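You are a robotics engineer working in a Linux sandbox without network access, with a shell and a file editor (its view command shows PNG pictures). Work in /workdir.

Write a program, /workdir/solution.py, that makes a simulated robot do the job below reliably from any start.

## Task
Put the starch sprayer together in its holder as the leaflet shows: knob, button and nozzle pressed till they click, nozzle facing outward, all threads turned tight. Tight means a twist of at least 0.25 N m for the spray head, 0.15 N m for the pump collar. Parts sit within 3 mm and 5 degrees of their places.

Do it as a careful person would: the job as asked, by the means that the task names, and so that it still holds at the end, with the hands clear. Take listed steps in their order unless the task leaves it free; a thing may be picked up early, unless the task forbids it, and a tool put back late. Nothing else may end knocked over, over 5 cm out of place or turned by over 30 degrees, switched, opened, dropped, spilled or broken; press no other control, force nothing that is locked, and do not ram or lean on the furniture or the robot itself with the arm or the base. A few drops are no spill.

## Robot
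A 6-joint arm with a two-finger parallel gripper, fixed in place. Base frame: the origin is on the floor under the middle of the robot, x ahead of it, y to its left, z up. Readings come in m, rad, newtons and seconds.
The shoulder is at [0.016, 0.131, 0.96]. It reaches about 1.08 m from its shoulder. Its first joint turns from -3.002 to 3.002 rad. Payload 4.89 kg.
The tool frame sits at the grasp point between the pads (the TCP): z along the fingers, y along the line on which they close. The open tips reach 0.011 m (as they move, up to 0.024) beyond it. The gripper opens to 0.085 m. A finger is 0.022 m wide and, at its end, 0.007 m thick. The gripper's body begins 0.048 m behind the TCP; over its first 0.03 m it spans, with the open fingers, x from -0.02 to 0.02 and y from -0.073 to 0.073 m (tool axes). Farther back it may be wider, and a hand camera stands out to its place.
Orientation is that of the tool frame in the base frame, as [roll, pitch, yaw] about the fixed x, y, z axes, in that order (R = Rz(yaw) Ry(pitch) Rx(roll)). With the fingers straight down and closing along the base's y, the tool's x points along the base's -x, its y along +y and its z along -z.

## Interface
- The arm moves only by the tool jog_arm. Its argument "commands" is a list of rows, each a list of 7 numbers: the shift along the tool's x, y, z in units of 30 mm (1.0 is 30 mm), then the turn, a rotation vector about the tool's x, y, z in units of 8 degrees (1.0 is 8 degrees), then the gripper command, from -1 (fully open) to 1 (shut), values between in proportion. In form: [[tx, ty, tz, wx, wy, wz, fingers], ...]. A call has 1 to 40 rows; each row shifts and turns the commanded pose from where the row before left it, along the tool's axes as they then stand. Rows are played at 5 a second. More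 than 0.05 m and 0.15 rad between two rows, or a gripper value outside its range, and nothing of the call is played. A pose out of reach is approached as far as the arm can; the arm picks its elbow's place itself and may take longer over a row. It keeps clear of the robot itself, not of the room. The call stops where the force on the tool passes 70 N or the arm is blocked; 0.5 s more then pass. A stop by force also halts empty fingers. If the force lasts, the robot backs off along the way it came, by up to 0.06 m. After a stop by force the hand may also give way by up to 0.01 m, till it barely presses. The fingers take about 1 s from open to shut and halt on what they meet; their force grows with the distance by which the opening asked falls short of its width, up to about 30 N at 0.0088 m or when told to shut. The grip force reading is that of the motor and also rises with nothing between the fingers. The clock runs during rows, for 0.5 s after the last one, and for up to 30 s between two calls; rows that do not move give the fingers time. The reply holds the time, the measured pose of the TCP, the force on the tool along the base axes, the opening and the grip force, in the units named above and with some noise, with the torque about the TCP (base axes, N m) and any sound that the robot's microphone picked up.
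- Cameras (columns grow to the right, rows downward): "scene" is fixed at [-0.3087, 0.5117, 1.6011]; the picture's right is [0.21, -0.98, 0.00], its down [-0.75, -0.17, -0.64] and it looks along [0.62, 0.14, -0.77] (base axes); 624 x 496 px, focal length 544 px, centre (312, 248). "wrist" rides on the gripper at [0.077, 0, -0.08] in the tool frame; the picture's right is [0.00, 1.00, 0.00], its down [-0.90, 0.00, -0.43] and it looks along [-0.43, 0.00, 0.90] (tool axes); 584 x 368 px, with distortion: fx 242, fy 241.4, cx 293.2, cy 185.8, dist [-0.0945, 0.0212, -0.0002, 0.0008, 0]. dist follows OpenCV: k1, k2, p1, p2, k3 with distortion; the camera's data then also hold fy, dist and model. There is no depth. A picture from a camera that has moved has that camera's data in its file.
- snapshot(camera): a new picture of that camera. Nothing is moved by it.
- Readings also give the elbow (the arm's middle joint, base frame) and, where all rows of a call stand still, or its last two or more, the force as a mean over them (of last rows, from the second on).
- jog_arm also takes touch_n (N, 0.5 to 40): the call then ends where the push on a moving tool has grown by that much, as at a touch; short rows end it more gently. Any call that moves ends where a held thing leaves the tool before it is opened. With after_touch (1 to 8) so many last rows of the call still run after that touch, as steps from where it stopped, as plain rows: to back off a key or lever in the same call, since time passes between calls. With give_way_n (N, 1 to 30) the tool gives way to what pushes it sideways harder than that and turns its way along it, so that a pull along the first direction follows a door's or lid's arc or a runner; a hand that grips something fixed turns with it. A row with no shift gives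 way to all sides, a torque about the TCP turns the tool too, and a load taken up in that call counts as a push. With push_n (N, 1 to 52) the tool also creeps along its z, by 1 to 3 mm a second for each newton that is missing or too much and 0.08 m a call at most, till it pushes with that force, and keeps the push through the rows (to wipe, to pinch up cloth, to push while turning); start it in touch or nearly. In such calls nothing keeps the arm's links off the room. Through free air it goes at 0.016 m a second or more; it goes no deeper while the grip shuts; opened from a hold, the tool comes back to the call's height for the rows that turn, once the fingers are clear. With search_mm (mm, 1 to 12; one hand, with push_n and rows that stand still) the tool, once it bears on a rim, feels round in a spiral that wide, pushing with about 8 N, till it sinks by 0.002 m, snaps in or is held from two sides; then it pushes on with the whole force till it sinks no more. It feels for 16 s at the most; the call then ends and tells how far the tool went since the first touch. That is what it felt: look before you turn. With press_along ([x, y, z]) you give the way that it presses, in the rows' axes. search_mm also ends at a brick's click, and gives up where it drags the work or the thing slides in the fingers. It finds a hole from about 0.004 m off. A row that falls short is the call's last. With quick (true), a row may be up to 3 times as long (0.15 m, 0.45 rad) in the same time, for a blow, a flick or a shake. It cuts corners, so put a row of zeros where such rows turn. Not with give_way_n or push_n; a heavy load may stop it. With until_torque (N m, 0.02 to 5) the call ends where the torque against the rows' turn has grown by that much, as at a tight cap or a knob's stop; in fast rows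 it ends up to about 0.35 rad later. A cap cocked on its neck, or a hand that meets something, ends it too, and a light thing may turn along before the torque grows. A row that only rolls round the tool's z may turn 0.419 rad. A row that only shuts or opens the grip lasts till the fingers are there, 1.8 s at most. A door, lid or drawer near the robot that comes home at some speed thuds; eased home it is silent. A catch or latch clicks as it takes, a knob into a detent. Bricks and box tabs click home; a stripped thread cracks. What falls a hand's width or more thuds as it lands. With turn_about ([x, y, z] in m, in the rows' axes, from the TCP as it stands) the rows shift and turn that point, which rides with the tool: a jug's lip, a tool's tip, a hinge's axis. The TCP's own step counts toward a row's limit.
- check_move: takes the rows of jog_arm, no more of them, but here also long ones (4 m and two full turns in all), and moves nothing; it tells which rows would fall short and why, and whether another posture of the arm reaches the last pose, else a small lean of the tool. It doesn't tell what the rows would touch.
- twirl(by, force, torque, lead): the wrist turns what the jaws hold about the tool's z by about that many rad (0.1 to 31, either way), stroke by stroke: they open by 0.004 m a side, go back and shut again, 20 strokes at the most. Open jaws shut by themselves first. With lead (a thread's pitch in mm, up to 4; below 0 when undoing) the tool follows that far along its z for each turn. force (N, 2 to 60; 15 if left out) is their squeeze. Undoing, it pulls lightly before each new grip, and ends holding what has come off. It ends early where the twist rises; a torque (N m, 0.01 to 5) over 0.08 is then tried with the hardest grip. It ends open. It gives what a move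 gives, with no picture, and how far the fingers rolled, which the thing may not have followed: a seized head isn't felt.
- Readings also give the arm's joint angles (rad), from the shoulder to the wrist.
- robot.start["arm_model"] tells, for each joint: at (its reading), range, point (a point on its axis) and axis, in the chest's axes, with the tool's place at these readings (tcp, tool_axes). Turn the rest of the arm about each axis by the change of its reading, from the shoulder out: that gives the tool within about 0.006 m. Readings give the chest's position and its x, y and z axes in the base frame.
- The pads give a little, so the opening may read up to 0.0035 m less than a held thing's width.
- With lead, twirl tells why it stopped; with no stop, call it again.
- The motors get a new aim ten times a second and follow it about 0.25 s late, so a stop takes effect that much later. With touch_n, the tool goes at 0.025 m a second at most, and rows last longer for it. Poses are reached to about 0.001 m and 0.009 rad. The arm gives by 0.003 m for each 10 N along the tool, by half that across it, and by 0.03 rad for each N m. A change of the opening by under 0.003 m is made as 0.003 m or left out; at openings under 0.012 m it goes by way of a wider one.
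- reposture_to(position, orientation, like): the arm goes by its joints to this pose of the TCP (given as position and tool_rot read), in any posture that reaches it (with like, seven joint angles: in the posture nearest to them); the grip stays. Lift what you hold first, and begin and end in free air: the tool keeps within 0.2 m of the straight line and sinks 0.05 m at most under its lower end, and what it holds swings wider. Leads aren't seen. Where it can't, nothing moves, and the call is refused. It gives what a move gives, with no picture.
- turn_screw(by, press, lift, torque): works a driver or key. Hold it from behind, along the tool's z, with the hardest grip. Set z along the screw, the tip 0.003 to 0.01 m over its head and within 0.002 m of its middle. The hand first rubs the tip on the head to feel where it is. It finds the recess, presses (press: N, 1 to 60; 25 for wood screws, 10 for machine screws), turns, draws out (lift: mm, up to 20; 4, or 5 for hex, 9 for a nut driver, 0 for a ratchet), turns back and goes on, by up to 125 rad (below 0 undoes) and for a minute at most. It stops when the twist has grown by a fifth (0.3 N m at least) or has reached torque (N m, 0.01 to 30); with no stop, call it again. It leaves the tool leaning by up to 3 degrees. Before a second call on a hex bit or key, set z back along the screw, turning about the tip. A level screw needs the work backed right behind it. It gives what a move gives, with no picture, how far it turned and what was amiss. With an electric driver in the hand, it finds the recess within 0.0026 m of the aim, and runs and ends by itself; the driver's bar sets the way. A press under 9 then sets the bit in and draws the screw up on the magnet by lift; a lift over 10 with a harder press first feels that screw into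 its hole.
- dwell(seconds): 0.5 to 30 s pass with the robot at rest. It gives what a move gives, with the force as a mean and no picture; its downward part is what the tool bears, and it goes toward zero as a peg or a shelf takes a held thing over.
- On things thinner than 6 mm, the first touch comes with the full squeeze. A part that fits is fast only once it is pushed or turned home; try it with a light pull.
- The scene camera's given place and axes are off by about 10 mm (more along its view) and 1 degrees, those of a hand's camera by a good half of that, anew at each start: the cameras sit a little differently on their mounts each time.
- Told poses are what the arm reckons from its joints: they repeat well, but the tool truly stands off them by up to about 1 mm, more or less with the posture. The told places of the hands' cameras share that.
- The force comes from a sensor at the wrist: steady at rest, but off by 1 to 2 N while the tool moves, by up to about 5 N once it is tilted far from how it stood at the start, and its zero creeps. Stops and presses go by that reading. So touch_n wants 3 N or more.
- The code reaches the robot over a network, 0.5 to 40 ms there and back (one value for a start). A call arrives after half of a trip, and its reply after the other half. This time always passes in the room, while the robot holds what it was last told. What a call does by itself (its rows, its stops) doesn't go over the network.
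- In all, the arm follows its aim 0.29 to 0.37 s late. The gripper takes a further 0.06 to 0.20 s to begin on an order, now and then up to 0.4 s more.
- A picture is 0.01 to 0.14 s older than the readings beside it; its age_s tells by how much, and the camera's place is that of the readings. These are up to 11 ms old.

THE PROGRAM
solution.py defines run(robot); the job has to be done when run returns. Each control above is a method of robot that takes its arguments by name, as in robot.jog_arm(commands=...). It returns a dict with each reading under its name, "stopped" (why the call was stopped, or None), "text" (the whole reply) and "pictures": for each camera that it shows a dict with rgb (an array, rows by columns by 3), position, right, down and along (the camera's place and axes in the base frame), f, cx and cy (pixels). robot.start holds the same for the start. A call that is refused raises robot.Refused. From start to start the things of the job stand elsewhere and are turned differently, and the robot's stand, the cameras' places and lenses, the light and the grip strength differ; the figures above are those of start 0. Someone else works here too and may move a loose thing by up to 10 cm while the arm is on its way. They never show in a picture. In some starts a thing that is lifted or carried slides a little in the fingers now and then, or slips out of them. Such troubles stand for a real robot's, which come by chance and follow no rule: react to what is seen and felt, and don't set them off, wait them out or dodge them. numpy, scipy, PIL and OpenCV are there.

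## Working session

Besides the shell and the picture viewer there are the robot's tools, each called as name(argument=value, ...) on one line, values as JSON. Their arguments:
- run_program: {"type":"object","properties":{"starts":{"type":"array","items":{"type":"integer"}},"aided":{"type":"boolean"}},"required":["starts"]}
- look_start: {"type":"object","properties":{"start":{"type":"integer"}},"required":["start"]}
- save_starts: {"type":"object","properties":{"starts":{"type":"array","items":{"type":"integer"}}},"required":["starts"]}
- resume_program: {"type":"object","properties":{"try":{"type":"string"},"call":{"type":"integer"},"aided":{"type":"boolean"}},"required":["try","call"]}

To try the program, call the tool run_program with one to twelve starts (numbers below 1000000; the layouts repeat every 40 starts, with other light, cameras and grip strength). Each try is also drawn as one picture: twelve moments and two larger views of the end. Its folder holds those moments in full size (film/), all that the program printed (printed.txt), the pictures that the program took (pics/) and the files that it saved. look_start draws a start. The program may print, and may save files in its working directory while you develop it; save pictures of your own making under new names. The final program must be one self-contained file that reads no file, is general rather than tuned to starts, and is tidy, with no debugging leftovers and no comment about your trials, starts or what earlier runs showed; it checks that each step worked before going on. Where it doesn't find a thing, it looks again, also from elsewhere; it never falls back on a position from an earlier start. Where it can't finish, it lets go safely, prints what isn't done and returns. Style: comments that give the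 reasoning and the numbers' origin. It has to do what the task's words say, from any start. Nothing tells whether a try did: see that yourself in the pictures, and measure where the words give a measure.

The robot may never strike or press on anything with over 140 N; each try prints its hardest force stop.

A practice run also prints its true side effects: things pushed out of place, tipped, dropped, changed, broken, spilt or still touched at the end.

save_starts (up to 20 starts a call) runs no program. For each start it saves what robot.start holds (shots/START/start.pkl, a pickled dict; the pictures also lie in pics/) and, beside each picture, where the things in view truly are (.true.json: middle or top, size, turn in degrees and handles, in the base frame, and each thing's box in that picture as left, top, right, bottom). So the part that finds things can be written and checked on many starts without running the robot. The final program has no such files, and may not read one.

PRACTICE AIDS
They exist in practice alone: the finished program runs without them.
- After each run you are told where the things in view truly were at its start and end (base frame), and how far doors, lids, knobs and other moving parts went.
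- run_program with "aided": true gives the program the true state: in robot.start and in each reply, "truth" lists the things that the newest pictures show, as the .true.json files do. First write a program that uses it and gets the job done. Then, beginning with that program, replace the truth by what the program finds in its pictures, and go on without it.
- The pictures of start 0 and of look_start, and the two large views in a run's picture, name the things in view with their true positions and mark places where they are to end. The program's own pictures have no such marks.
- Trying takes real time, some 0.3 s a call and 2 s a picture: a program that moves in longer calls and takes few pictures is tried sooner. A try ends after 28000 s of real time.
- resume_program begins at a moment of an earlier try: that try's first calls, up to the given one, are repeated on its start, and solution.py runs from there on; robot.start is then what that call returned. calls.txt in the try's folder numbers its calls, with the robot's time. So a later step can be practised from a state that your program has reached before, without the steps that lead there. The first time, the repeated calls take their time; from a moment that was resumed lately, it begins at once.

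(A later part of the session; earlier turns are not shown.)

run_program(starts=[730,731,732,733,734,735,736,737,738,739])

```text
start 730: the program ran to its end; ended at 897 s after 483 calls; force stops 0; side effects: none; picture: runs/043_start730/film.png
truly, at the start (base frame, m): dip tube middle [0.382, 0.547, 0.791], turned -137.0 degrees; sealing ring middle [0.405, 0.625, 0.756], turned 0.0 degrees; pump barrel middle [0.375, 0.809, 0.785], turned 53.0 degrees; pump plunger middle [0.145, 0.83, 0.8], turned 0.0 degrees; spray head middle [0.485, 0.846, 0.765], turned -51.0 degrees; pump collar middle [0.499, 0.611, 0.749], turned 44.0 degrees; pump knob middle [0.128, 0.587, 0.75], turned 140.0 degrees; thumb button middle [0.019, 0.688, 0.749], turned 132.0 degrees; spray nozzle middle [0.549, 0.736, 0.75], turned -153.0 degrees; brown lead middle [-0.08, 0.703, 0.743]; yellow lead middle [-0.205, 0.704, 0.743]; brown plug middle [-0.046, 0.776, 0.746], turned 0.0 degrees; blue plug middle [0.02, 0.776, 0.746], turned 0.0 degrees; brown plug middle [-0.114, 0.776, 0.746], turned 0.0 degrees; yellow plug middle [-0.171, 0.776, 0.746], turned 0.0 degrees; starch bottle middle [0.295, 0.71, 0.803], turned 0.0 degrees
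truly, at the end (base frame, m): spray head middle [0.289, 0.71, 0.867], turned -2.0 degrees; pump collar middle [0.295, 0.71, 0.889], turned 52.0 degrees; pump knob middle [0.295, 0.711, 0.919], turned 126.0 degrees; thumb button middle [0.245, 0.712, 0.87], turned 163.0 degrees; spray nozzle middle [0.355, 0.708, 0.883], turned 0.0 degrees; starch bottle middle [0.295, 0.71, 0.803], turned 1.0 degrees; blue plug middle [0.02, 0.776, 0.746], turned 0.0 degrees; leaflet middle [0.315, 1.029, 0.873], turned 0.0 degrees; brown plug middle [-0.046, 0.776, 0.746], turned 0.0 degrees; brown lead middle [-0.08, 0.703, 0.743]
the dip tube is fitted
the sealing ring is fitted
the spray head is fitted
the pump barrel is fitted
the pump plunger is fitted
the pump collar is fitted
the pump knob is fitted
the thumb button is fitted
the spray nozzle is fitted
the sprayer is put together

start 731: the program ran to its end; ended at 960 s after 484 calls; force stops 0; side effects: none; picture: runs/043_start731/film.png
truly, at the start (base frame, m): dip tube middle [0.154, 0.538, 0.791], turned 38.0 degrees; sealing ring middle [0.355, 0.675, 0.756], turned 0.0 degrees; pump barrel middle [0.024, 0.905, 0.785], turned 84.0 degrees; pump plunger middle [0.095, 0.88, 0.8], turned 0.0 degrees; spray head middle [0.443, 0.777, 0.765], turned -150.0 degrees; pump collar middle [0.275, 0.62, 0.749], turned -97.0 degrees; pump knob middle [0.377, 0.528, 0.75], turned -145.0 degrees; thumb button middle [0.136, 0.659, 0.749], turned -99.0 degrees; spray nozzle middle [0.155, 0.608, 0.75], turned -140.0 degrees
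truly, at the end (base frame, m): spray head middle [0.239, 0.76, 0.867], turned 1.0 degrees; pump collar middle [0.245, 0.76, 0.889], turned -112.0 degrees; pump knob middle [0.245, 0.761, 0.919], turned -130.0 degrees; thumb button middle [0.195, 0.76, 0.87], turned -69.0 degrees; spray nozzle middle [0.304, 0.761, 0.883], turned 1.0 degrees; starch bottle middle [0.245, 0.76, 0.803], turned 1.0 degrees; blue plug middle [-0.03, 0.826, 0.746], turned 0.0 degrees; leaflet middle [0.26, 1.062, 0.873], turned 3.0 degrees; brown plug middle [-0.096, 0.826, 0.746], turned 0.0 degrees; brown lead middle [-0.13, 0.753, 0.743]
the dip tube is fitted
the sealing ring is fitted
the spray head is fitted
the pump barrel is fitted
the pump plunger is fitted
the pump collar is fitted
the pump knob is fitted
the thumb button is fitted
the spray nozzle is fitted
the sprayer is put together

start 732: the program ran to its end; ended at 1662 s after 869 calls; force stops 0; side effects: none; picture: runs/043_start732/film.png
truly, at the start (base frame, m): dip tube middle [0.151, 0.544, 0.791], turned -145.0 degrees; sealing ring middle [0.355, 0.675, 0.756], turned 0.0 degrees; pump barrel middle [0.043, 0.894, 0.785], turned 45.0 degrees; pump plunger middle [0.095, 0.88, 0.8], turned 0.0 degrees; spray head middle [0.372, 0.815, 0.765], turned 66.0 degrees; pump collar middle [0.474, 0.911, 0.749], turned 179.0 degrees; pump knob middle [0.334, 0.553, 0.75], turned -150.0 degrees; thumb button middle [0.466, 0.811, 0.749], turned 68.0 degrees; spray nozzle middle [0.182, 0.914, 0.75], turned 21.0 degrees; yellow lead middle [-0.255, 0.754, 0.743]; brown lead middle [-0.13, 0.753, 0.743]
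truly, at the end (base frame, m): spray head middle [0.239, 0.761, 0.867], turned 1.0 degrees; pump collar middle [0.244, 0.761, 0.889], turned -178.0 degrees; pump knob middle [0.244, 0.761, 0.919], turned -136.0 degrees; thumb button middle [0.194, 0.76, 0.87], turned 102.0 degrees; spray nozzle middle [0.304, 0.761, 0.883], turned 0.0 degrees; starch bottle middle [0.244, 0.761, 0.803], turned 0.0 degrees; blue plug middle [-0.03, 0.826, 0.746], turned 0.0 degrees; leaflet middle [0.291, 1.064, 0.873], turned -2.0 degrees; brown plug middle [-0.096, 0.826, 0.746], turned 0.0 degrees; brown lead middle [-0.13, 0.753, 0.743]
the dip tube left the fingers
the dip tube is fitted
the sealing ring is fitted
the spray head is fitted
the pump barrel catches 87 mm over its seat
the pump barrel is fitted
the pump plunger left the fingers
the pump plunger is fitted
the pump collar is fitted
the pump knob is fitted
the thumb button left the fingers
moving the thumb button to a free spot
the jaws shut to 8 mm on the thumb button, not to 17 mm
moving the thumb button to a free spot
the thumb button left the fingers
moving the thumb button to a free spot
the thumb button is fitted
the spray nozzle is fitted
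the sprayer is put together

start 733: the program ran to its end; ended at 926 s after 520 calls; force stops 0; side effects: none; picture: runs/043_start733/film.png
truly, at the start (base frame, m): dip tube middle [0.442, 0.425, 0.791], turned -127.0 degrees; sealing ring middle [0.702, 0.197, 0.756], turned -46.0 degrees; pump barrel middle [0.58, 0.514, 0.785], turned 3.0 degrees; pump plunger middle [0.654, 0.52, 0.8], turned -45.0 degrees; spray head middle [0.719, 0.408, 0.765], turned 135.0 degrees; pump collar middle [0.86, 0.304, 0.749], turned -16.0 degrees; pump knob middle [0.569, 0.152, 0.75], turned 120.0 degrees; thumb button middle [0.772, 0.197, 0.749], turned -126.0 degrees; spray nozzle middle [0.569, 0.255, 0.75], turned 155.0 degrees; starch bottle middle [0.675, 0.329, 0.803], turned -45.0 degrees
truly, at the end (base frame, m): spray head middle [0.671, 0.333, 0.867], turned -44.0 degrees; pump collar middle [0.675, 0.329, 0.889], turned -24.0 degrees; pump knob middle [0.675, 0.329, 0.919], turned 136.0 degrees; thumb button middle [0.639, 0.364, 0.87], turned -156.0 degrees; spray nozzle middle [0.718, 0.288, 0.883], turned -43.0 degrees; starch bottle middle [0.675, 0.329, 0.803], turned -44.0 degrees; leaflet middle [0.886, 0.509, 0.873], turned -46.0 degrees; blue plug middle [0.527, 0.57, 0.746], turned -45.0 degrees; brown plug middle [0.48, 0.617, 0.746], turned -45.0 degrees; brown lead middle [0.405, 0.59, 0.743]
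the dip tube is fitted
the sealing ring lies on the rim
the sealing ring is fitted
the spray head is fitted
the pump barrel is fitted
the pump plunger is fitted
the pump collar is fitted
the pump knob is fitted
the thumb button is fitted
the spray nozzle is fitted
the sprayer is put together

start 734: the program ran to its end; ended at 1203 s after 621 calls; force stops 0; side effects: none; picture: runs/043_start734/film.png
truly, at the start (base frame, m): dip tube middle [0.437, 0.326, 0.791], turned -138.0 degrees; sealing ring middle [0.622, 0.262, 0.756], turned -45.0 degrees; pump barrel middle [0.529, 0.291, 0.785], turned 36.0 degrees; pump plunger middle [0.583, 0.59, 0.8], turned -45.0 degrees; spray head middle [0.697, 0.492, 0.765], turned 78.0 degrees; pump collar middle [0.525, 0.438, 0.749], turned 129.0 degrees; pump knob middle [0.779, 0.288, 0.75], turned 34.0 degrees; thumb button middle [0.398, 0.538, 0.749], turned 139.0 degrees; spray nozzle middle [0.391, 0.455, 0.75], turned 161.0 degrees; brown lead middle [0.335, 0.66, 0.743]; blue plug middle [0.457, 0.64, 0.746], turned -45.0 degrees; starch bottle middle [0.605, 0.4, 0.803], turned -45.0 degrees; brown plug middle [0.41, 0.687, 0.746], turned -45.0 degrees
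truly, at the end (base frame, m): spray head middle [0.601, 0.403, 0.867], turned -46.0 degrees; pump collar middle [0.605, 0.399, 0.889], turned 103.0 degrees; pump knob middle [0.604, 0.399, 0.919], turned 52.0 degrees; thumb button middle [0.57, 0.435, 0.87], turned 123.0 degrees; spray nozzle middle [0.647, 0.357, 0.883], turned -45.0 degrees; starch bottle middle [0.605, 0.399, 0.803], turned -45.0 degrees; blue plug middle [0.457, 0.64, 0.746], turned -45.0 degrees; leaflet middle [0.844, 0.611, 0.873], turned -45.0 degrees; brown plug middle [0.41, 0.687, 0.746], turned -45.0 degrees; brown lead middle [0.335, 0.66, 0.743]
the dip tube is fitted
the sealing ring left the fingers
the sealing ring lies on the rim
the sealing ring is fitted
moving the pump collar to a free spot
the spray head is fitted
the pump barrel is fitted
the pump plunger is fitted
the pump collar is fitted
the pump knob is fitted
the thumb button is fitted
the spray nozzle is fitted
the sprayer is put together

start 735: the program ran to its end; ended at 1913 s after 748 calls; force stops 0; side effects: none; picture: runs/043_start735/film.png
truly, at the start (base frame, m): dip tube middle [0.093, 0.532, 0.791], turned 170.0 degrees; sealing ring middle [0.255, 0.575, 0.756], turned 0.0 degrees; pump barrel middle [-0.007, 0.49, 0.785], turned -76.0 degrees; pump plunger middle [-0.005, 0.78, 0.8], turned 0.0 degrees; spray head middle [0.28, 0.732, 0.765], turned -41.0 degrees; pump collar middle [0.266, 0.467, 0.749], turned -42.0 degrees; pump knob middle [0.323, 0.63, 0.75], turned -8.0 degrees; thumb button middle [0.052, 0.604, 0.749], turned -8.0 degrees; spray nozzle middle [0.11, 0.784, 0.75], turned -18.0 degrees; brown lead middle [-0.23, 0.653, 0.743]; yellow lead middle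 [-0.355, 0.654, 0.743]; brown plug middle [-0.196, 0.726, 0.746], turned 0.0 degrees; blue plug middle [-0.13, 0.726, 0.746], turned 0.0 degrees; brown plug middle [-0.264, 0.726, 0.746], turned 0.0 degrees
truly, at the end (base frame, m): spray head middle [0.139, 0.66, 0.867], turned 1.0 degrees; pump collar middle [0.145, 0.66, 0.889], turned -34.0 degrees; pump knob middle [0.145, 0.661, 0.919], turned 7.0 degrees; thumb button middle [0.063, 0.684, 0.749], turned -3.0 degrees; spray nozzle middle [0.11, 0.784, 0.75], turned -18.0 degrees; starch bottle middle [0.145, 0.66, 0.803], turned 2.0 degrees; leaflet middle [0.135, 0.944, 0.873], turned -5.0 degrees; blue plug middle [-0.13, 0.726, 0.746], turned 0.0 degrees; brown plug middle [-0.196, 0.726, 0.746], turned 0.0 degrees; brown lead middle [-0.23, 0.653, 0.743]
the dip tube is fitted
the sealing ring is fitted
the spray head is fitted
the pump barrel is fitted
the pump plunger is fitted
the pump collar is fitted
the pump knob is fitted
the jaws shut to 8 mm on the thumb button, not to 17 mm
the jaws shut to 7 mm on the thumb button, not to 17 mm
the hand can't get at the thumb button
the hand can't get at the thumb button
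the hand can't get at the thumb button
the hand can't get at the thumb button
the hand can't get at the thumb button
the hand can't get at the thumb button
the hand can't get at the thumb button
the hand can't get at the thumb button
the hand can't get at the thumb button
the hand can't get at the thumb button
the hand can't get at the thumb button
the hand can't get at the thumb button
the hand can't get at the thumb button
moving the thumb button to a free spot
the fingers met something on their way to the thumb button
the hand can't get at the thumb button
the hand can't get at the thumb button
the hand can't get at the thumb button
the hand can't get at the thumb button
the hand can't get at the thumb button
the hand can't get at the thumb button
the hand can't get at the thumb button
the hand can't get at the thumb button
the thumb button could not be fitted
not done: thumb button, spray nozzle

start 736: the program ran to its end; ended at 1066 s after 556 calls; force stops 0; side effects: none; picture: runs/043_start736/film.png
truly, at the start (base frame, m): dip tube middle [0.631, 0.25, 0.791], turned -87.0 degrees; sealing ring middle [0.728, 0.226, 0.756], turned -45.0 degrees; pump barrel middle [0.65, 0.614, 0.785], turned 45.0 degrees; pump plunger middle [0.689, 0.555, 0.8], turned -45.0 degrees; spray head middle [0.827, 0.307, 0.765], turned -125.0 degrees; pump collar middle [1.023, 0.293, 0.749], turned -110.0 degrees; pump knob middle [0.794, 0.479, 0.75], turned -6.0 degrees; thumb button middle [0.751, 0.123, 0.749], turned -44.0 degrees; spray nozzle middle [0.601, 0.398, 0.75], turned 39.0 degrees; starch bottle middle [0.711, 0.364, 0.803], turned -45.0 degrees
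truly, at the end (base frame, m): spray head middle [0.708, 0.368, 0.867], turned -46.0 degrees; pump collar middle [0.712, 0.364, 0.889], turned -117.0 degrees; pump knob middle [0.712, 0.365, 0.919], turned -10.0 degrees; thumb button middle [0.677, 0.4, 0.87], turned -74.0 degrees; spray nozzle middle [0.753, 0.322, 0.883], turned -45.0 degrees; starch bottle middle [0.712, 0.364, 0.803], turned -45.0 degrees; blue plug middle [0.563, 0.605, 0.746], turned -45.0 degrees; leaflet middle [0.93, 0.578, 0.873], turned -46.0 degrees; brown plug middle [0.516, 0.652, 0.746], turned -45.0 degrees; brown lead middle [0.441, 0.625, 0.743]
the dip tube is fitted
the sealing ring lies on the rim
the sealing ring is fitted
moving the spray nozzle to a free spot
the spray head is fitted
the pump barrel is fitted
the pump plunger is fitted
the pump collar is fitted
the pump knob is fitted
the thumb button is fitted
the spray nozzle is fitted
the sprayer is put together

start 737: the program ran to its end; ended at 1039 s after 558 calls; force stops 0; side effects: none; picture: runs/043_start737/film.png
truly, at the start (base frame, m): dip tube middle [0.169, 0.538, 0.791], turned -112.0 degrees; sealing ring middle [0.305, 0.625, 0.756], turned 0.0 degrees; pump barrel middle [0.235, 0.814, 0.785], turned -152.0 degrees; pump plunger middle [0.045, 0.83, 0.8], turned 0.0 degrees; spray head middle [0.33, 0.798, 0.765], turned 83.0 degrees; pump collar middle [0.408, 0.67, 0.749], turned 145.0 degrees; pump knob middle [0.058, 0.592, 0.75], turned 52.0 degrees; thumb button middle [0.243, 0.54, 0.749], turned -134.0 degrees; spray nozzle middle [0.228, 0.598, 0.75], turned 40.0 degrees
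truly, at the end (base frame, m): spray head middle [0.189, 0.71, 0.867], turned 4.0 degrees; pump collar middle [0.195, 0.71, 0.889], turned 152.0 degrees; pump knob middle [0.194, 0.71, 0.919], turned 38.0 degrees; thumb button middle [0.145, 0.707, 0.87], turned -164.0 degrees; spray nozzle middle [0.254, 0.714, 0.883], turned 1.0 degrees; starch bottle middle [0.195, 0.71, 0.803], turned 1.0 degrees; blue plug middle [-0.08, 0.776, 0.746], turned 0.0 degrees; leaflet middle [0.176, 1.022, 0.873], turned 0.0 degrees; brown plug middle [-0.146, 0.776, 0.746], turned 0.0 degrees; brown lead middle [-0.18, 0.703, 0.743]
the dip tube is fitted
the sealing ring is fitted
the spray head is fitted
the pump barrel is fitted
the pump plunger is fitted
the pump collar is fitted
the pump knob is not where it was thought to be
the pump knob is not where it was thought to be
the pump knob is fitted
the thumb button is fitted
the spray nozzle is fitted
the sprayer is put together

start 738: the program ran to its end; ended at 908 s after 486 calls; force stops 0; side effects: none; picture: runs/043_start738/film.png
truly, at the start (base frame, m): dip tube middle [0.757, 0.382, 0.791], turned 69.0 degrees; sealing ring middle [0.732, 0.088, 0.756], turned -43.0 degrees; pump barrel middle [0.652, 0.492, 0.785], turned 3.0 degrees; pump plunger middle [0.689, 0.414, 0.8], turned -45.0 degrees; spray head middle [0.863, 0.248, 0.765], turned -31.0 degrees; pump collar middle [0.904, 0.119, 0.749], turned -1.0 degrees; pump knob middle [0.594, 0.15, 0.75], turned -175.0 degrees; thumb button middle [0.523, 0.238, 0.749], turned 168.0 degrees; spray nozzle middle [0.717, 0.332, 0.75], turned -154.0 degrees
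truly, at the end (base frame, m): spray head middle [0.707, 0.227, 0.867], turned -45.0 degrees; pump collar middle [0.711, 0.223, 0.889], turned -3.0 degrees; pump knob middle [0.71, 0.223, 0.919], turned -175.0 degrees; thumb button middle [0.675, 0.258, 0.87], turned -132.0 degrees; spray nozzle middle [0.753, 0.181, 0.883], turned -44.0 degrees; starch bottle middle [0.711, 0.223, 0.803], turned -44.0 degrees; blue plug middle [0.563, 0.464, 0.746], turned -45.0 degrees; leaflet middle [0.913, 0.46, 0.873], turned -47.0 degrees; brown plug middle [0.516, 0.511, 0.746], turned -45.0 degrees; brown lead middle [0.44, 0.483, 0.743]
the dip tube is fitted
the sealing ring is fitted
the spray head is fitted
the pump barrel is fitted
the pump plunger is fitted
the pump collar is fitted
the pump knob is fitted
the thumb button is fitted
the spray nozzle is fitted
the sprayer is put together

start 739: the program ran to its end; ended at 1266 s after 650 calls; force stops 0; side effects: none; picture: runs/043_start739/film.png
truly, at the start (base frame, m): dip tube middle [0.204, 0.661, 0.791], turned -136.0 degrees; sealing ring middle [0.405, 0.625, 0.756], turned 0.0 degrees; pump barrel middle [0.102, 0.844, 0.785], turned -131.0 degrees; pump plunger middle [0.145, 0.83, 0.8], turned 0.0 degrees; spray head middle [0.443, 0.806, 0.765], turned 7.0 degrees; pump collar middle [0.465, 0.708, 0.749], turned 89.0 degrees; pump knob middle [0.329, 0.568, 0.75], turned 178.0 degrees; thumb button middle [0.392, 0.709, 0.749], turned 5.0 degrees; spray nozzle middle [0.216, 0.818, 0.75], turned 76.0 degrees
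truly, at the end (base frame, m): spray head middle [0.29, 0.711, 0.867], turned -2.0 degrees; pump collar middle [0.296, 0.711, 0.889], turned 88.0 degrees; pump knob middle [0.295, 0.711, 0.919], turned -168.0 degrees; thumb button middle [0.246, 0.712, 0.87], turned 64.0 degrees; spray nozzle middle [0.355, 0.709, 0.883], turned -3.0 degrees; starch bottle middle [0.296, 0.711, 0.803], turned 0.0 degrees; leaflet middle [0.337, 1.0, 0.873], turned 4.0 degrees; blue plug middle [0.02, 0.776, 0.746], turned 0.0 degrees; brown plug middle [-0.046, 0.776, 0.746], turned 0.0 degrees; brown lead middle [-0.08, 0.703, 0.743]
the dip tube is fitted
the sealing ring is fitted
the spray head is fitted
moving the pump barrel to a free spot
the pump barrel is not under the hand as expected
moving the pump barrel to a free spot
the pump barrel catches 88 mm over its seat
the pump barrel is fitted
the pump plunger is fitted
the pump collar is fitted
the pump knob is fitted
the thumb button is fitted
the spray nozzle is fitted
the sprayer is put together
```

```bash
cd /workdir; ls runs/043_start735/pics | grep png | wc -l; ls runs/043_start735/pics | grep png | tr '\n' ' ' | cut -c1-3000; echo; sed -n '385,470p' runs/043_start735/calls.txt | awk '{printf "%s:%s:%s ", $1,$2,substr($4,1,4)}'; cat dev/spy.py; cat dev/y1.py; cat tmp/replay.py
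```

```text
131
000_scene.png 000_wrist.png 006_wrist.png 010_wrist.png 013_wrist.png 017_wrist.png 020_wrist.png 024_wrist.png 027_wrist.png 031_wrist.png 034_wrist.png 038_wrist.png 043_wrist.png 047_wrist.png 053_wrist.png 059_wrist.png 066_wrist.png 078_wrist.png 101_wrist.png 108_wrist.png 115_wrist.png 121_wrist.png 128_wrist.png 139_wrist.png 152_wrist.png 155_wrist.png 172_wrist.png 177_wrist.png 184_wrist.png 193_wrist.png 207_wrist.png 210_wrist.png 226_wrist.png 229_wrist.png 235_wrist.png 242_wrist.png 248_wrist.png 259_wrist.png 281_wrist.png 284_wrist.png 289_wrist.png 293_wrist.png 300_wrist.png 308_wrist.png 325_wrist.png 328_wrist.png 334_wrist.png 339_wrist.png 345_wrist.png 354_wrist.png 367_wrist.png 370_wrist.png 383_wrist.png 386_wrist.png 392_wrist.png 397_wrist.png 404_wrist.png 412_wrist.png 431_wrist.png 434_wrist.png 439_wrist.png 444_wrist.png 450_wrist.png 463_wrist.png 466_wrist.png 469_wrist.png 472_wrist.png 475_wrist.png 478_wrist.png 483_wrist.png 490_wrist.png 496_wrist.png 503_wrist.png 514_wrist.png 517_wrist.png 520_wrist.png 523_wrist.png 526_wrist.png 529_wrist.png 534_wrist.png 540_wrist.png 547_wrist.png 553_wrist.png 558_wrist.png 565_wrist.png 570_wrist.png 576_wrist.png 581_wrist.png 586_wrist.png 591_wrist.png 597_wrist.png 602_wrist.png 608_wrist.png 612_wrist.png 618_wrist.png 623_wrist.png 628_wrist.png 633_wrist.png 639_wrist.png 644_wrist.png 649_wrist.png 654_wrist.png 660_wrist.png 665_wrist.png 671_wrist.png 676_wrist.png 682_wrist.png 687_wrist.png 694_wrist.png 705_wrist.png 708_wrist.png 711_wrist.png 714_wrist.png 718_wrist.png 721_wrist.png 726_wrist.png 731_wrist.png 735_wrist.png 741_wrist.png 748_wrist.png 753_wrist.png 758_wrist.png 763_wrist.png 769_wrist.png 774_wrist.png 779_wrist.png 784_wrist.png 790_wrist.png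 795_wrist.png 800_wrist.png 805_wrist.png 

385:743.2:jog_ 386:744.0:jog_ 387:744.0:snap 388:747.7:jog_ 389:748.5:jog_ 390:748.5:snap 391:749.6:jog_ 392:751.3:jog_ 393:755.2:jog_ 394:756.0:jog_ 395:756.0:snap 396:757.3:jog_ 397:759.7:jog_ 398:763.5:jog_ 399:764.3:jog_ 400:764.3:snap 401:766.8:jog_ 402:768.2:jog_ 403:769.6:jog_ 404:774.0:jog_ 405:774.8:jog_ 406:774.8:snap 407:775.8:jog_ 408:777.4:jog_ 409:778.6:jog_ 410:780.2:jog_ 411:781.2:jog_ 412:782.6:jog_ 413:784.7:jog_ 414:786.3:jog_ 415:790.1:jog_ 416:791.1:jog_ 417:791.9:jog_ 418:792.0:snap 419:793.9:jog_ 420:794.7:jog_ 421:794.7:snap 422:798.0:jog_ 423:798.9:jog_ 424:798.9:snap 425:800.6:jog_ 426:801.4:jog_ 427:801.4:snap 428:806.3:jog_ 429:807.1:jog_ 430:807.1:snap 431:808.9:jog_ 432:809.7:jog_ 433:809.7:snap 434:812.5:jog_ 435:814.1:jog_ 436:816.7:jog_ 437:817.5:jog_ 438:817.5:snap 439:819.1:jog_ 440:821.1:jog_ 441:821.9:jog_ 442:825.3:jog_ 443:826.1:jog_ 444:826.1:snap 445:827.5:jog_ 446:831.7:jog_ 447:835.0:jog_ 448:837.6:jog_ 449:838.5:jog_ 450:838.5:snap 451:841.5:jog_ 452:842.7:jog_ 453:845.9:jog_ 454:849.5:jog_ 455:854.1:jog_ 456:855.0:jog_ 457:855.0:snap 458:855.9:jog_ 459:857.5:jog_ 460:858.9:jog_ 461:861.3:jog_ 462:862.3:jog_ 463:863.9:jog_ 464:865.3:jog_ 465:869.0:jog_ 466:869.9:jog_ 467:869.9:snap 468:871.8:jog_ 469:872.6:jog_ 470:872.6:snap 

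# ======================= development harness (not part of the final program)
import pickle as _pk, time as _tm
class Spy:
    def __init__(s, robot):
        s._r = robot; s.start = robot.start; s.Refused = robot.Refused; s.last = robot.start; s.n = 0; s.log = []; s.tag = ''; s.calls = []
        s.keep(robot.start, 'start')
    def keep(s, r, tag):
        for cam, p in r.get('pictures', {}).items():
            s.log.append(dict(n=s.n, cam=cam, tag=tag, pic={k: v for k, v in p.items() if k != 'rgb'}, truth=r.get('truth'),
                              position=s.last['position'], tool_rot=s.last['tool_rot'], opening=s.last['opening']))
    def save(s):
        _pk.dump(s.log, open('log.pkl', 'wb')); _pk.dump(s.calls, open('calls.pkl', 'wb'))
    def __getattr__(s, name):
        f = getattr(s._r, name)
        def call(**kw):
            r = f(**kw); s.n += 1
            if 'position' in r: s.last = r
            s.calls.append((s.n, name, s.tag, {k: (v if k != 'commands' else len(v)) for k, v in kw.items()}, {k: v for k, v in r.items() if k not in ('pictures', 'text')}))
            s.keep(r, s.tag)
            return r
        return call
def true_things(r): return {t['name']: t for t in r.get('truth') or []}
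def true_bench(r):
    pl = true_things(r)['pump plunger']; T = pose(np.array(pl['centre']) * 1000, (0, 0, pl['yaw'] * DEG)) @ pose((150, -120, 0)); T[2, 3] = 740
    return T
def true_places(r, bench):
    out = {}
    for part in PARTS:
        t = true_things(r).get(part.name)
        if t and t['tilt'] < 3:
            T = inverse(bench) @ pose(np.array(t['centre']) * 1000, (0, 0, t['yaw'] * DEG))
            out[part] = T @ pose((dict([(HEAD, 5.5), (NOZZLE, -4.5)]).get(part, 0), 0, -part.middle[2]))
    return out
_LOG = open('dev.txt', 'w')
def _v(T): return ' '.join('%.1f' % x for x in np.r_[T[:3, 3], Rotation.from_matrix(T[:3, :3]).as_rotvec() / DEG])
def dlog(job, *a): print('[%d %.0fs cpu%.0f]' % (job.robot.n, job.robot.last.get('time_s', 0), _tm.process_time()), *a, file=_LOG, flush=True)
def _truth(job, part):
    for e in job.robot.log[::-1][:3]:
        t = {t['name']: t for t in e['truth'] or []}.get(part if isinstance(part, str) else part.name)
        if t and 'tilt' in t:
            c = carry(inverse(job.arm.bench), 1000 * np.array([t['centre']]))[0]
            return c, t
    return None, None
def _vs(job, part, T):
    c, t = _truth(job, part)
    if c is None: return ''
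    mid = part.middle + (dict([(HEAD, -5.5), (NOZZLE, 4.5)]).get(part, 0) - part.middle[0], 0, 0)
    return '| minus truth %s tilt %.0f/%s yaw %.0f/%.0f' % ((carry(T, mid[None])[0] - c).round(1), lean(T) / DEG, t['tilt'], heading(T) / DEG, wrap(t['yaw'] * DEG - heading(job.arm.bench)) / DEG)
def _wrap(cls, name, before=None, after=None):
    f = getattr(cls, name)
    def g(self, *a, **k):
        old = self.robot.tag; self.robot.tag = name + ' ' + ' '.join(getattr(getattr(x, 'part', x), 'name', '') for x in a[:1]) if name not in ('push',) else old
        if before: before(self, *a)
        try: r = f(self, *a, **k)
        except Trouble as t: dlog(self, name, 'TROUBLE', t); raise
        except Exception as t:
            import traceback; traceback.print_exc(file=_LOG); _LOG.flush(); print('CRASH in', name, repr(t)); raise
        finally: self.robot.tag = old
        if after: after(self, r, *a)
        return r
    setattr(cls, name, g)
_wrap(Cell, 'find_the_bench', None, lambda j, r: dlog(j, 'bench', _v(j.arm.bench)))
_wrap(Cell, 'calibrate', None, lambda j, r: dlog(j, 'calibrated', _v(j.arm.bench), 'mount', _v(j.mount), 'leaflet', _v(j.places[LEAFLET]), 'gain', j.gain.round(2)))
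_wrap(Cell, 'take_stock', None, lambda j, r, *a: dlog(j, 'stock', len(j.views), *['%s:%s' % (p.name.split()[1], ('%.0f,%.0f,%.0f/%.0f' % (*j.places[p][:3, 3], lean(j.places[p]) / DEG)) if p in j.places else 'LOST') for p in j.loose() if p in j.unsure or p not in j.places or not j.done and j.robot.n < 45]))
_wrap(Cell, 'track_bottle', None, lambda j, r, *a: dlog(j, '  bottle', _v(j.places[BOTTLE]), 'true', np.round(_truth(j, 'starch bottle')[0] if _truth(j, 'starch bottle')[1] else 0, 1), *(['head', _v(j.places[HEAD])] if HEAD in j.done else [])))
_wrap(Cell, 'inspect', None, lambda j, r, p: dlog(j, 'inspect', p.name, _v(j.places[p]), 'q %.2f' % j.quality(p, j.places[p], j.views[-2:]), _vs(j, p, j.places[p])))
_wrap(Job, 'pick', lambda j, p, g, *a: dlog(j, 'pick', p.name, 'tilt %.0f cost %.1f open %.0f w %.0f' % (lean(j.places[p] @ g.tool @ DOWN) / DEG, g.cost, g.opening, g.width)), lambda j, r, p, g, *a: dlog(j, '  held', '%.1f' % j.width))
def _b(j): j._g = j.grip
_wrap(Job, 'check_grip', _b, lambda j, r: dlog(j, '  grip change', (carry(j.grip, j.held.middle[None]) - carry(j._g, j.held.middle[None]))[0].round(1), (Rotation.from_matrix((j.grip @ inverse(j._g))[:3, :3]).as_rotvec() / DEG).round(1), _vs(j, j.held, j.arm.tool @ j.grip)))
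_wrap(Job, 'approach', None, lambda j, r, g, s, *a: dlog(j, '  approach', r, (j.arm.tool[:3, 3] - g[:3, 3]).round(1), 'F', j.arm.force.round(1), *(['part', (j.arm.tool @ j.grip)[:3, 3].round(1)] if j.held else [])))
_wrap(Job, 'push', None, lambda j, r, *a: dlog(j, '  push %.0f' % r, j.arm.clicks, 'F', j.arm.force.round(1), *(['part', (j.arm.tool @ j.grip)[:3, 3].round(1)] if j.held else [])))
_wrap(Job, 'lower', None, lambda j, r, *a: dlog(j, '  lower', r, 'part', (j.arm.tool @ j.grip)[:3, 3].round(1)))
_fe = Arm.feel
def _feel(s, r):
    z = s.tool[:3, 3]; t = s.robot.last['time_s']; _fe(s, r); print('   feel %d %.0fs' % (r, s.robot.last['time_s'] - t), (s.tool[:3, 3] - z).round(1), s.stopped[17:70], file=_LOG, flush=True)
Arm.feel = _feel
for _n in ('aim_nozzle', 'insert', 'screw', 'press', 'restage', 'put_down', 'recover', 'roll_out', 'make_room', 'finish'): _wrap(Job, _n, lambda j, *a, _n=_n: dlog(j, _n), None)
_tw = Arm.twirl
def _twirl(s, **k):
    _tw(s, **k); print('   twirl', s.stopped, s.robot.last.get('fingers rolled'), s.robot.last.get('strokes'), s.robot.last.get('heard'), np.round(s.robot.last['wrist_torque'], 2), file=_LOG, flush=True)
Arm.twirl = _twirl
_look = Cell.look
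def _look2(s):
    v = _look(s); s.robot.log[-1].update(camera=v.camera, tool=v.tool, gain=s.gain, places={getattr(k, 'name', n): T for n, (k, T) in enumerate(s.places.items())}, held=s.held and s.held.name, grip=s.grip); return v
Cell.look = _look2
_run = run
def run(robot):
    robot = Spy(robot)
    try: _run(robot)
    except Exception as e:
        import traceback; traceback.print_exc(file=_LOG); _LOG.flush(); print('CRASH', repr(e))
    finally: robot.save(); print('cpu %.0f s, %d calls, %d pictures' % (_tm.process_time(), robot.n, len(robot.log)))
"""replay.py RUN [maxcalls]: runs the sources on a run's logged replies; prints the peak memory as it grows"""
import glob, pickle, sys, os, resource, time, json
for _f in sorted(glob.glob('/workdir/src/*.py')): exec(compile(open(_f).read(), _f, 'exec'))
r='runs/'+sys.argv[1]; most=int(sys.argv[2]) if len(sys.argv)>2 else 9999
L=pickle.load(open(f'{r}/log.pkl','rb')); C=pickle.load(open(f'{r}/calls.pkl','rb'))
files={c:sorted(glob.glob(f'{r}/pics/*_{c}.png'),key=lambda f:int(os.path.basename(f).split('_')[0])) for c in('wrist','scene')}
P={}
for e in L: P.setdefault(e['n'],{})[e['cam']]=(e['pic'],files[e['cam']].pop(0))
def pics(n): return {c:dict(p,rgb=cv2.imread(f)[:,:,::-1].copy()) for c,(p,f) in P.get(n,{}).items()}
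class Replay:
    def __init__(s):
        e=L[0]; s.start=dict(position=e['position'],tool_rot=e['tool_rot'],opening=e['opening'],wrist_force=[0,0,0],stopped=None,pictures=pics(0)); s.n=0; s.peak=0
    def __getattr__(s,name):
        def call(**kw):
            pk=resource.getrusage(0).ru_maxrss//1024
            if pk>s.peak+10: s.peak=pk; print('call',s.n,C[min(s.n,len(C)-1)][2],'peak',pk,'now',rss(),flush=True)
            if s.n>=min(most,len(C)) or C[s.n][1]!=name: print('end/diverged at',s.n,'peak',pk,'cpu %.0f'%time.process_time()); sys.stdout.flush(); os._exit(0)
            s.n+=1; return dict(C[s.n-1][4],pictures=pics(s.n))
        return call
print('loaded',rss()); run(Replay()); print('peak',resource.getrusage(0).ru_maxrss//1024,'cpu %.0f'%time.process_time())
```

View /workdir/runs/043_start735/film.png

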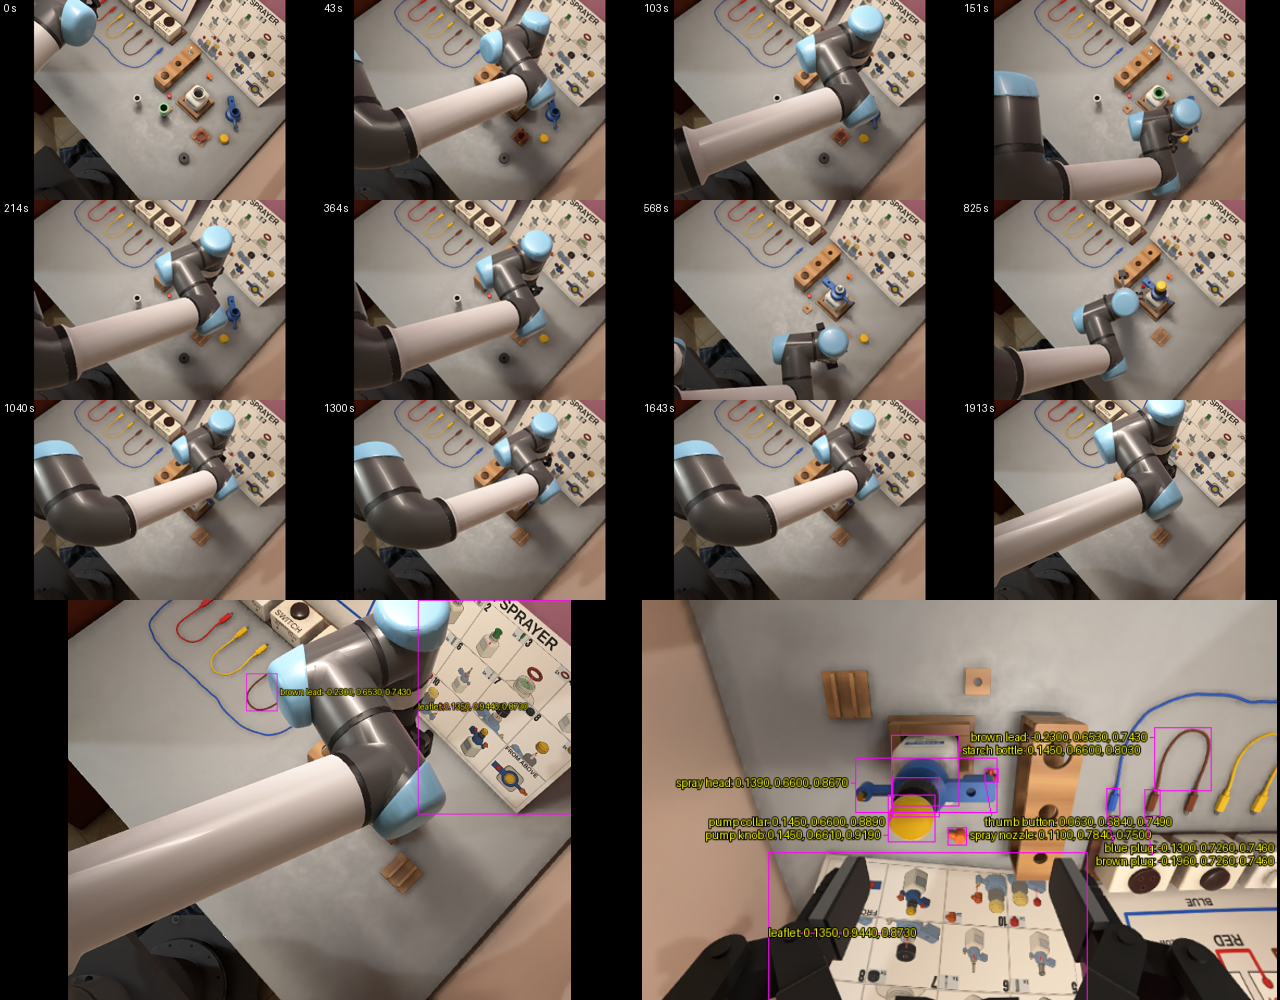

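```bash
cd /workdir; cat > tmp/m1.py <<'EOF'
import cv2, numpy as np, sys
r=sys.argv[1]; ids=sys.argv[2:]
tiles=[]
for i in ids:
    im=cv2.imread(f'runs/{r}/pics/{int(i):03d}_wrist.png')
    hsv=cv2.cvtColor(im,cv2.COLOR_BGR2HSV).astype(int)
    m=(((hsv[...,0]<5)|(hsv[...,0]>175))&(hsv[...,1]>130)&(hsv[...,2]>70)).astype(np.float32)
    yy,xx=np.mgrid[:im.shape[0],:im.shape[1]]
    s=cv2.GaussianBlur(m,(0,0),6)*np.exp(-((xx-292)**2+(yy-184)**2)/2/200**2)
    y,x=np.unravel_index(s.argmax(),s.shape)
    p=cv2.copyMakeBorder(im,60,60,60,60,0)
    t=cv2.resize(p[y+10:y+110,x+10:x+110],(250,250),interpolation=cv2.INTER_CUBIC)
    cv2.putText(t,str(i),(3,16),0,0.6,(0,255,255),2); tiles.append(t)
while len(tiles)%5: tiles.append(tiles[0]*0)
cv2.imwrite('tmp/m1.png',np.vstack([np.hstack(tiles[k:k+5]) for k in range(0,len(tiles),5)]))
EOF
python tmp/m1.py 043_start735 392 397 404 412 439 444 450 463 483 490 496 503 534 540 547; grep -c . runs/043_start735/calls.txt; cat runs/043_start735/pics/412_wrist.json | head -c 600
```

```text
748
{"position": [0.0564, 0.6837, 1.0271], "right": [0.2598, 0.9657, -0.0025], "down": [0.7869, -0.2102, 0.5801], "along": [0.5597, -0.1527, -0.8145], "f": 242.0, "cx": 293.2, "cy": 185.8, "fy": 241.4, "dist": [-0.0945, 0.0212, -0.0002, 0.0008, 0], "model": "radial", "age_s": 0.031}
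```

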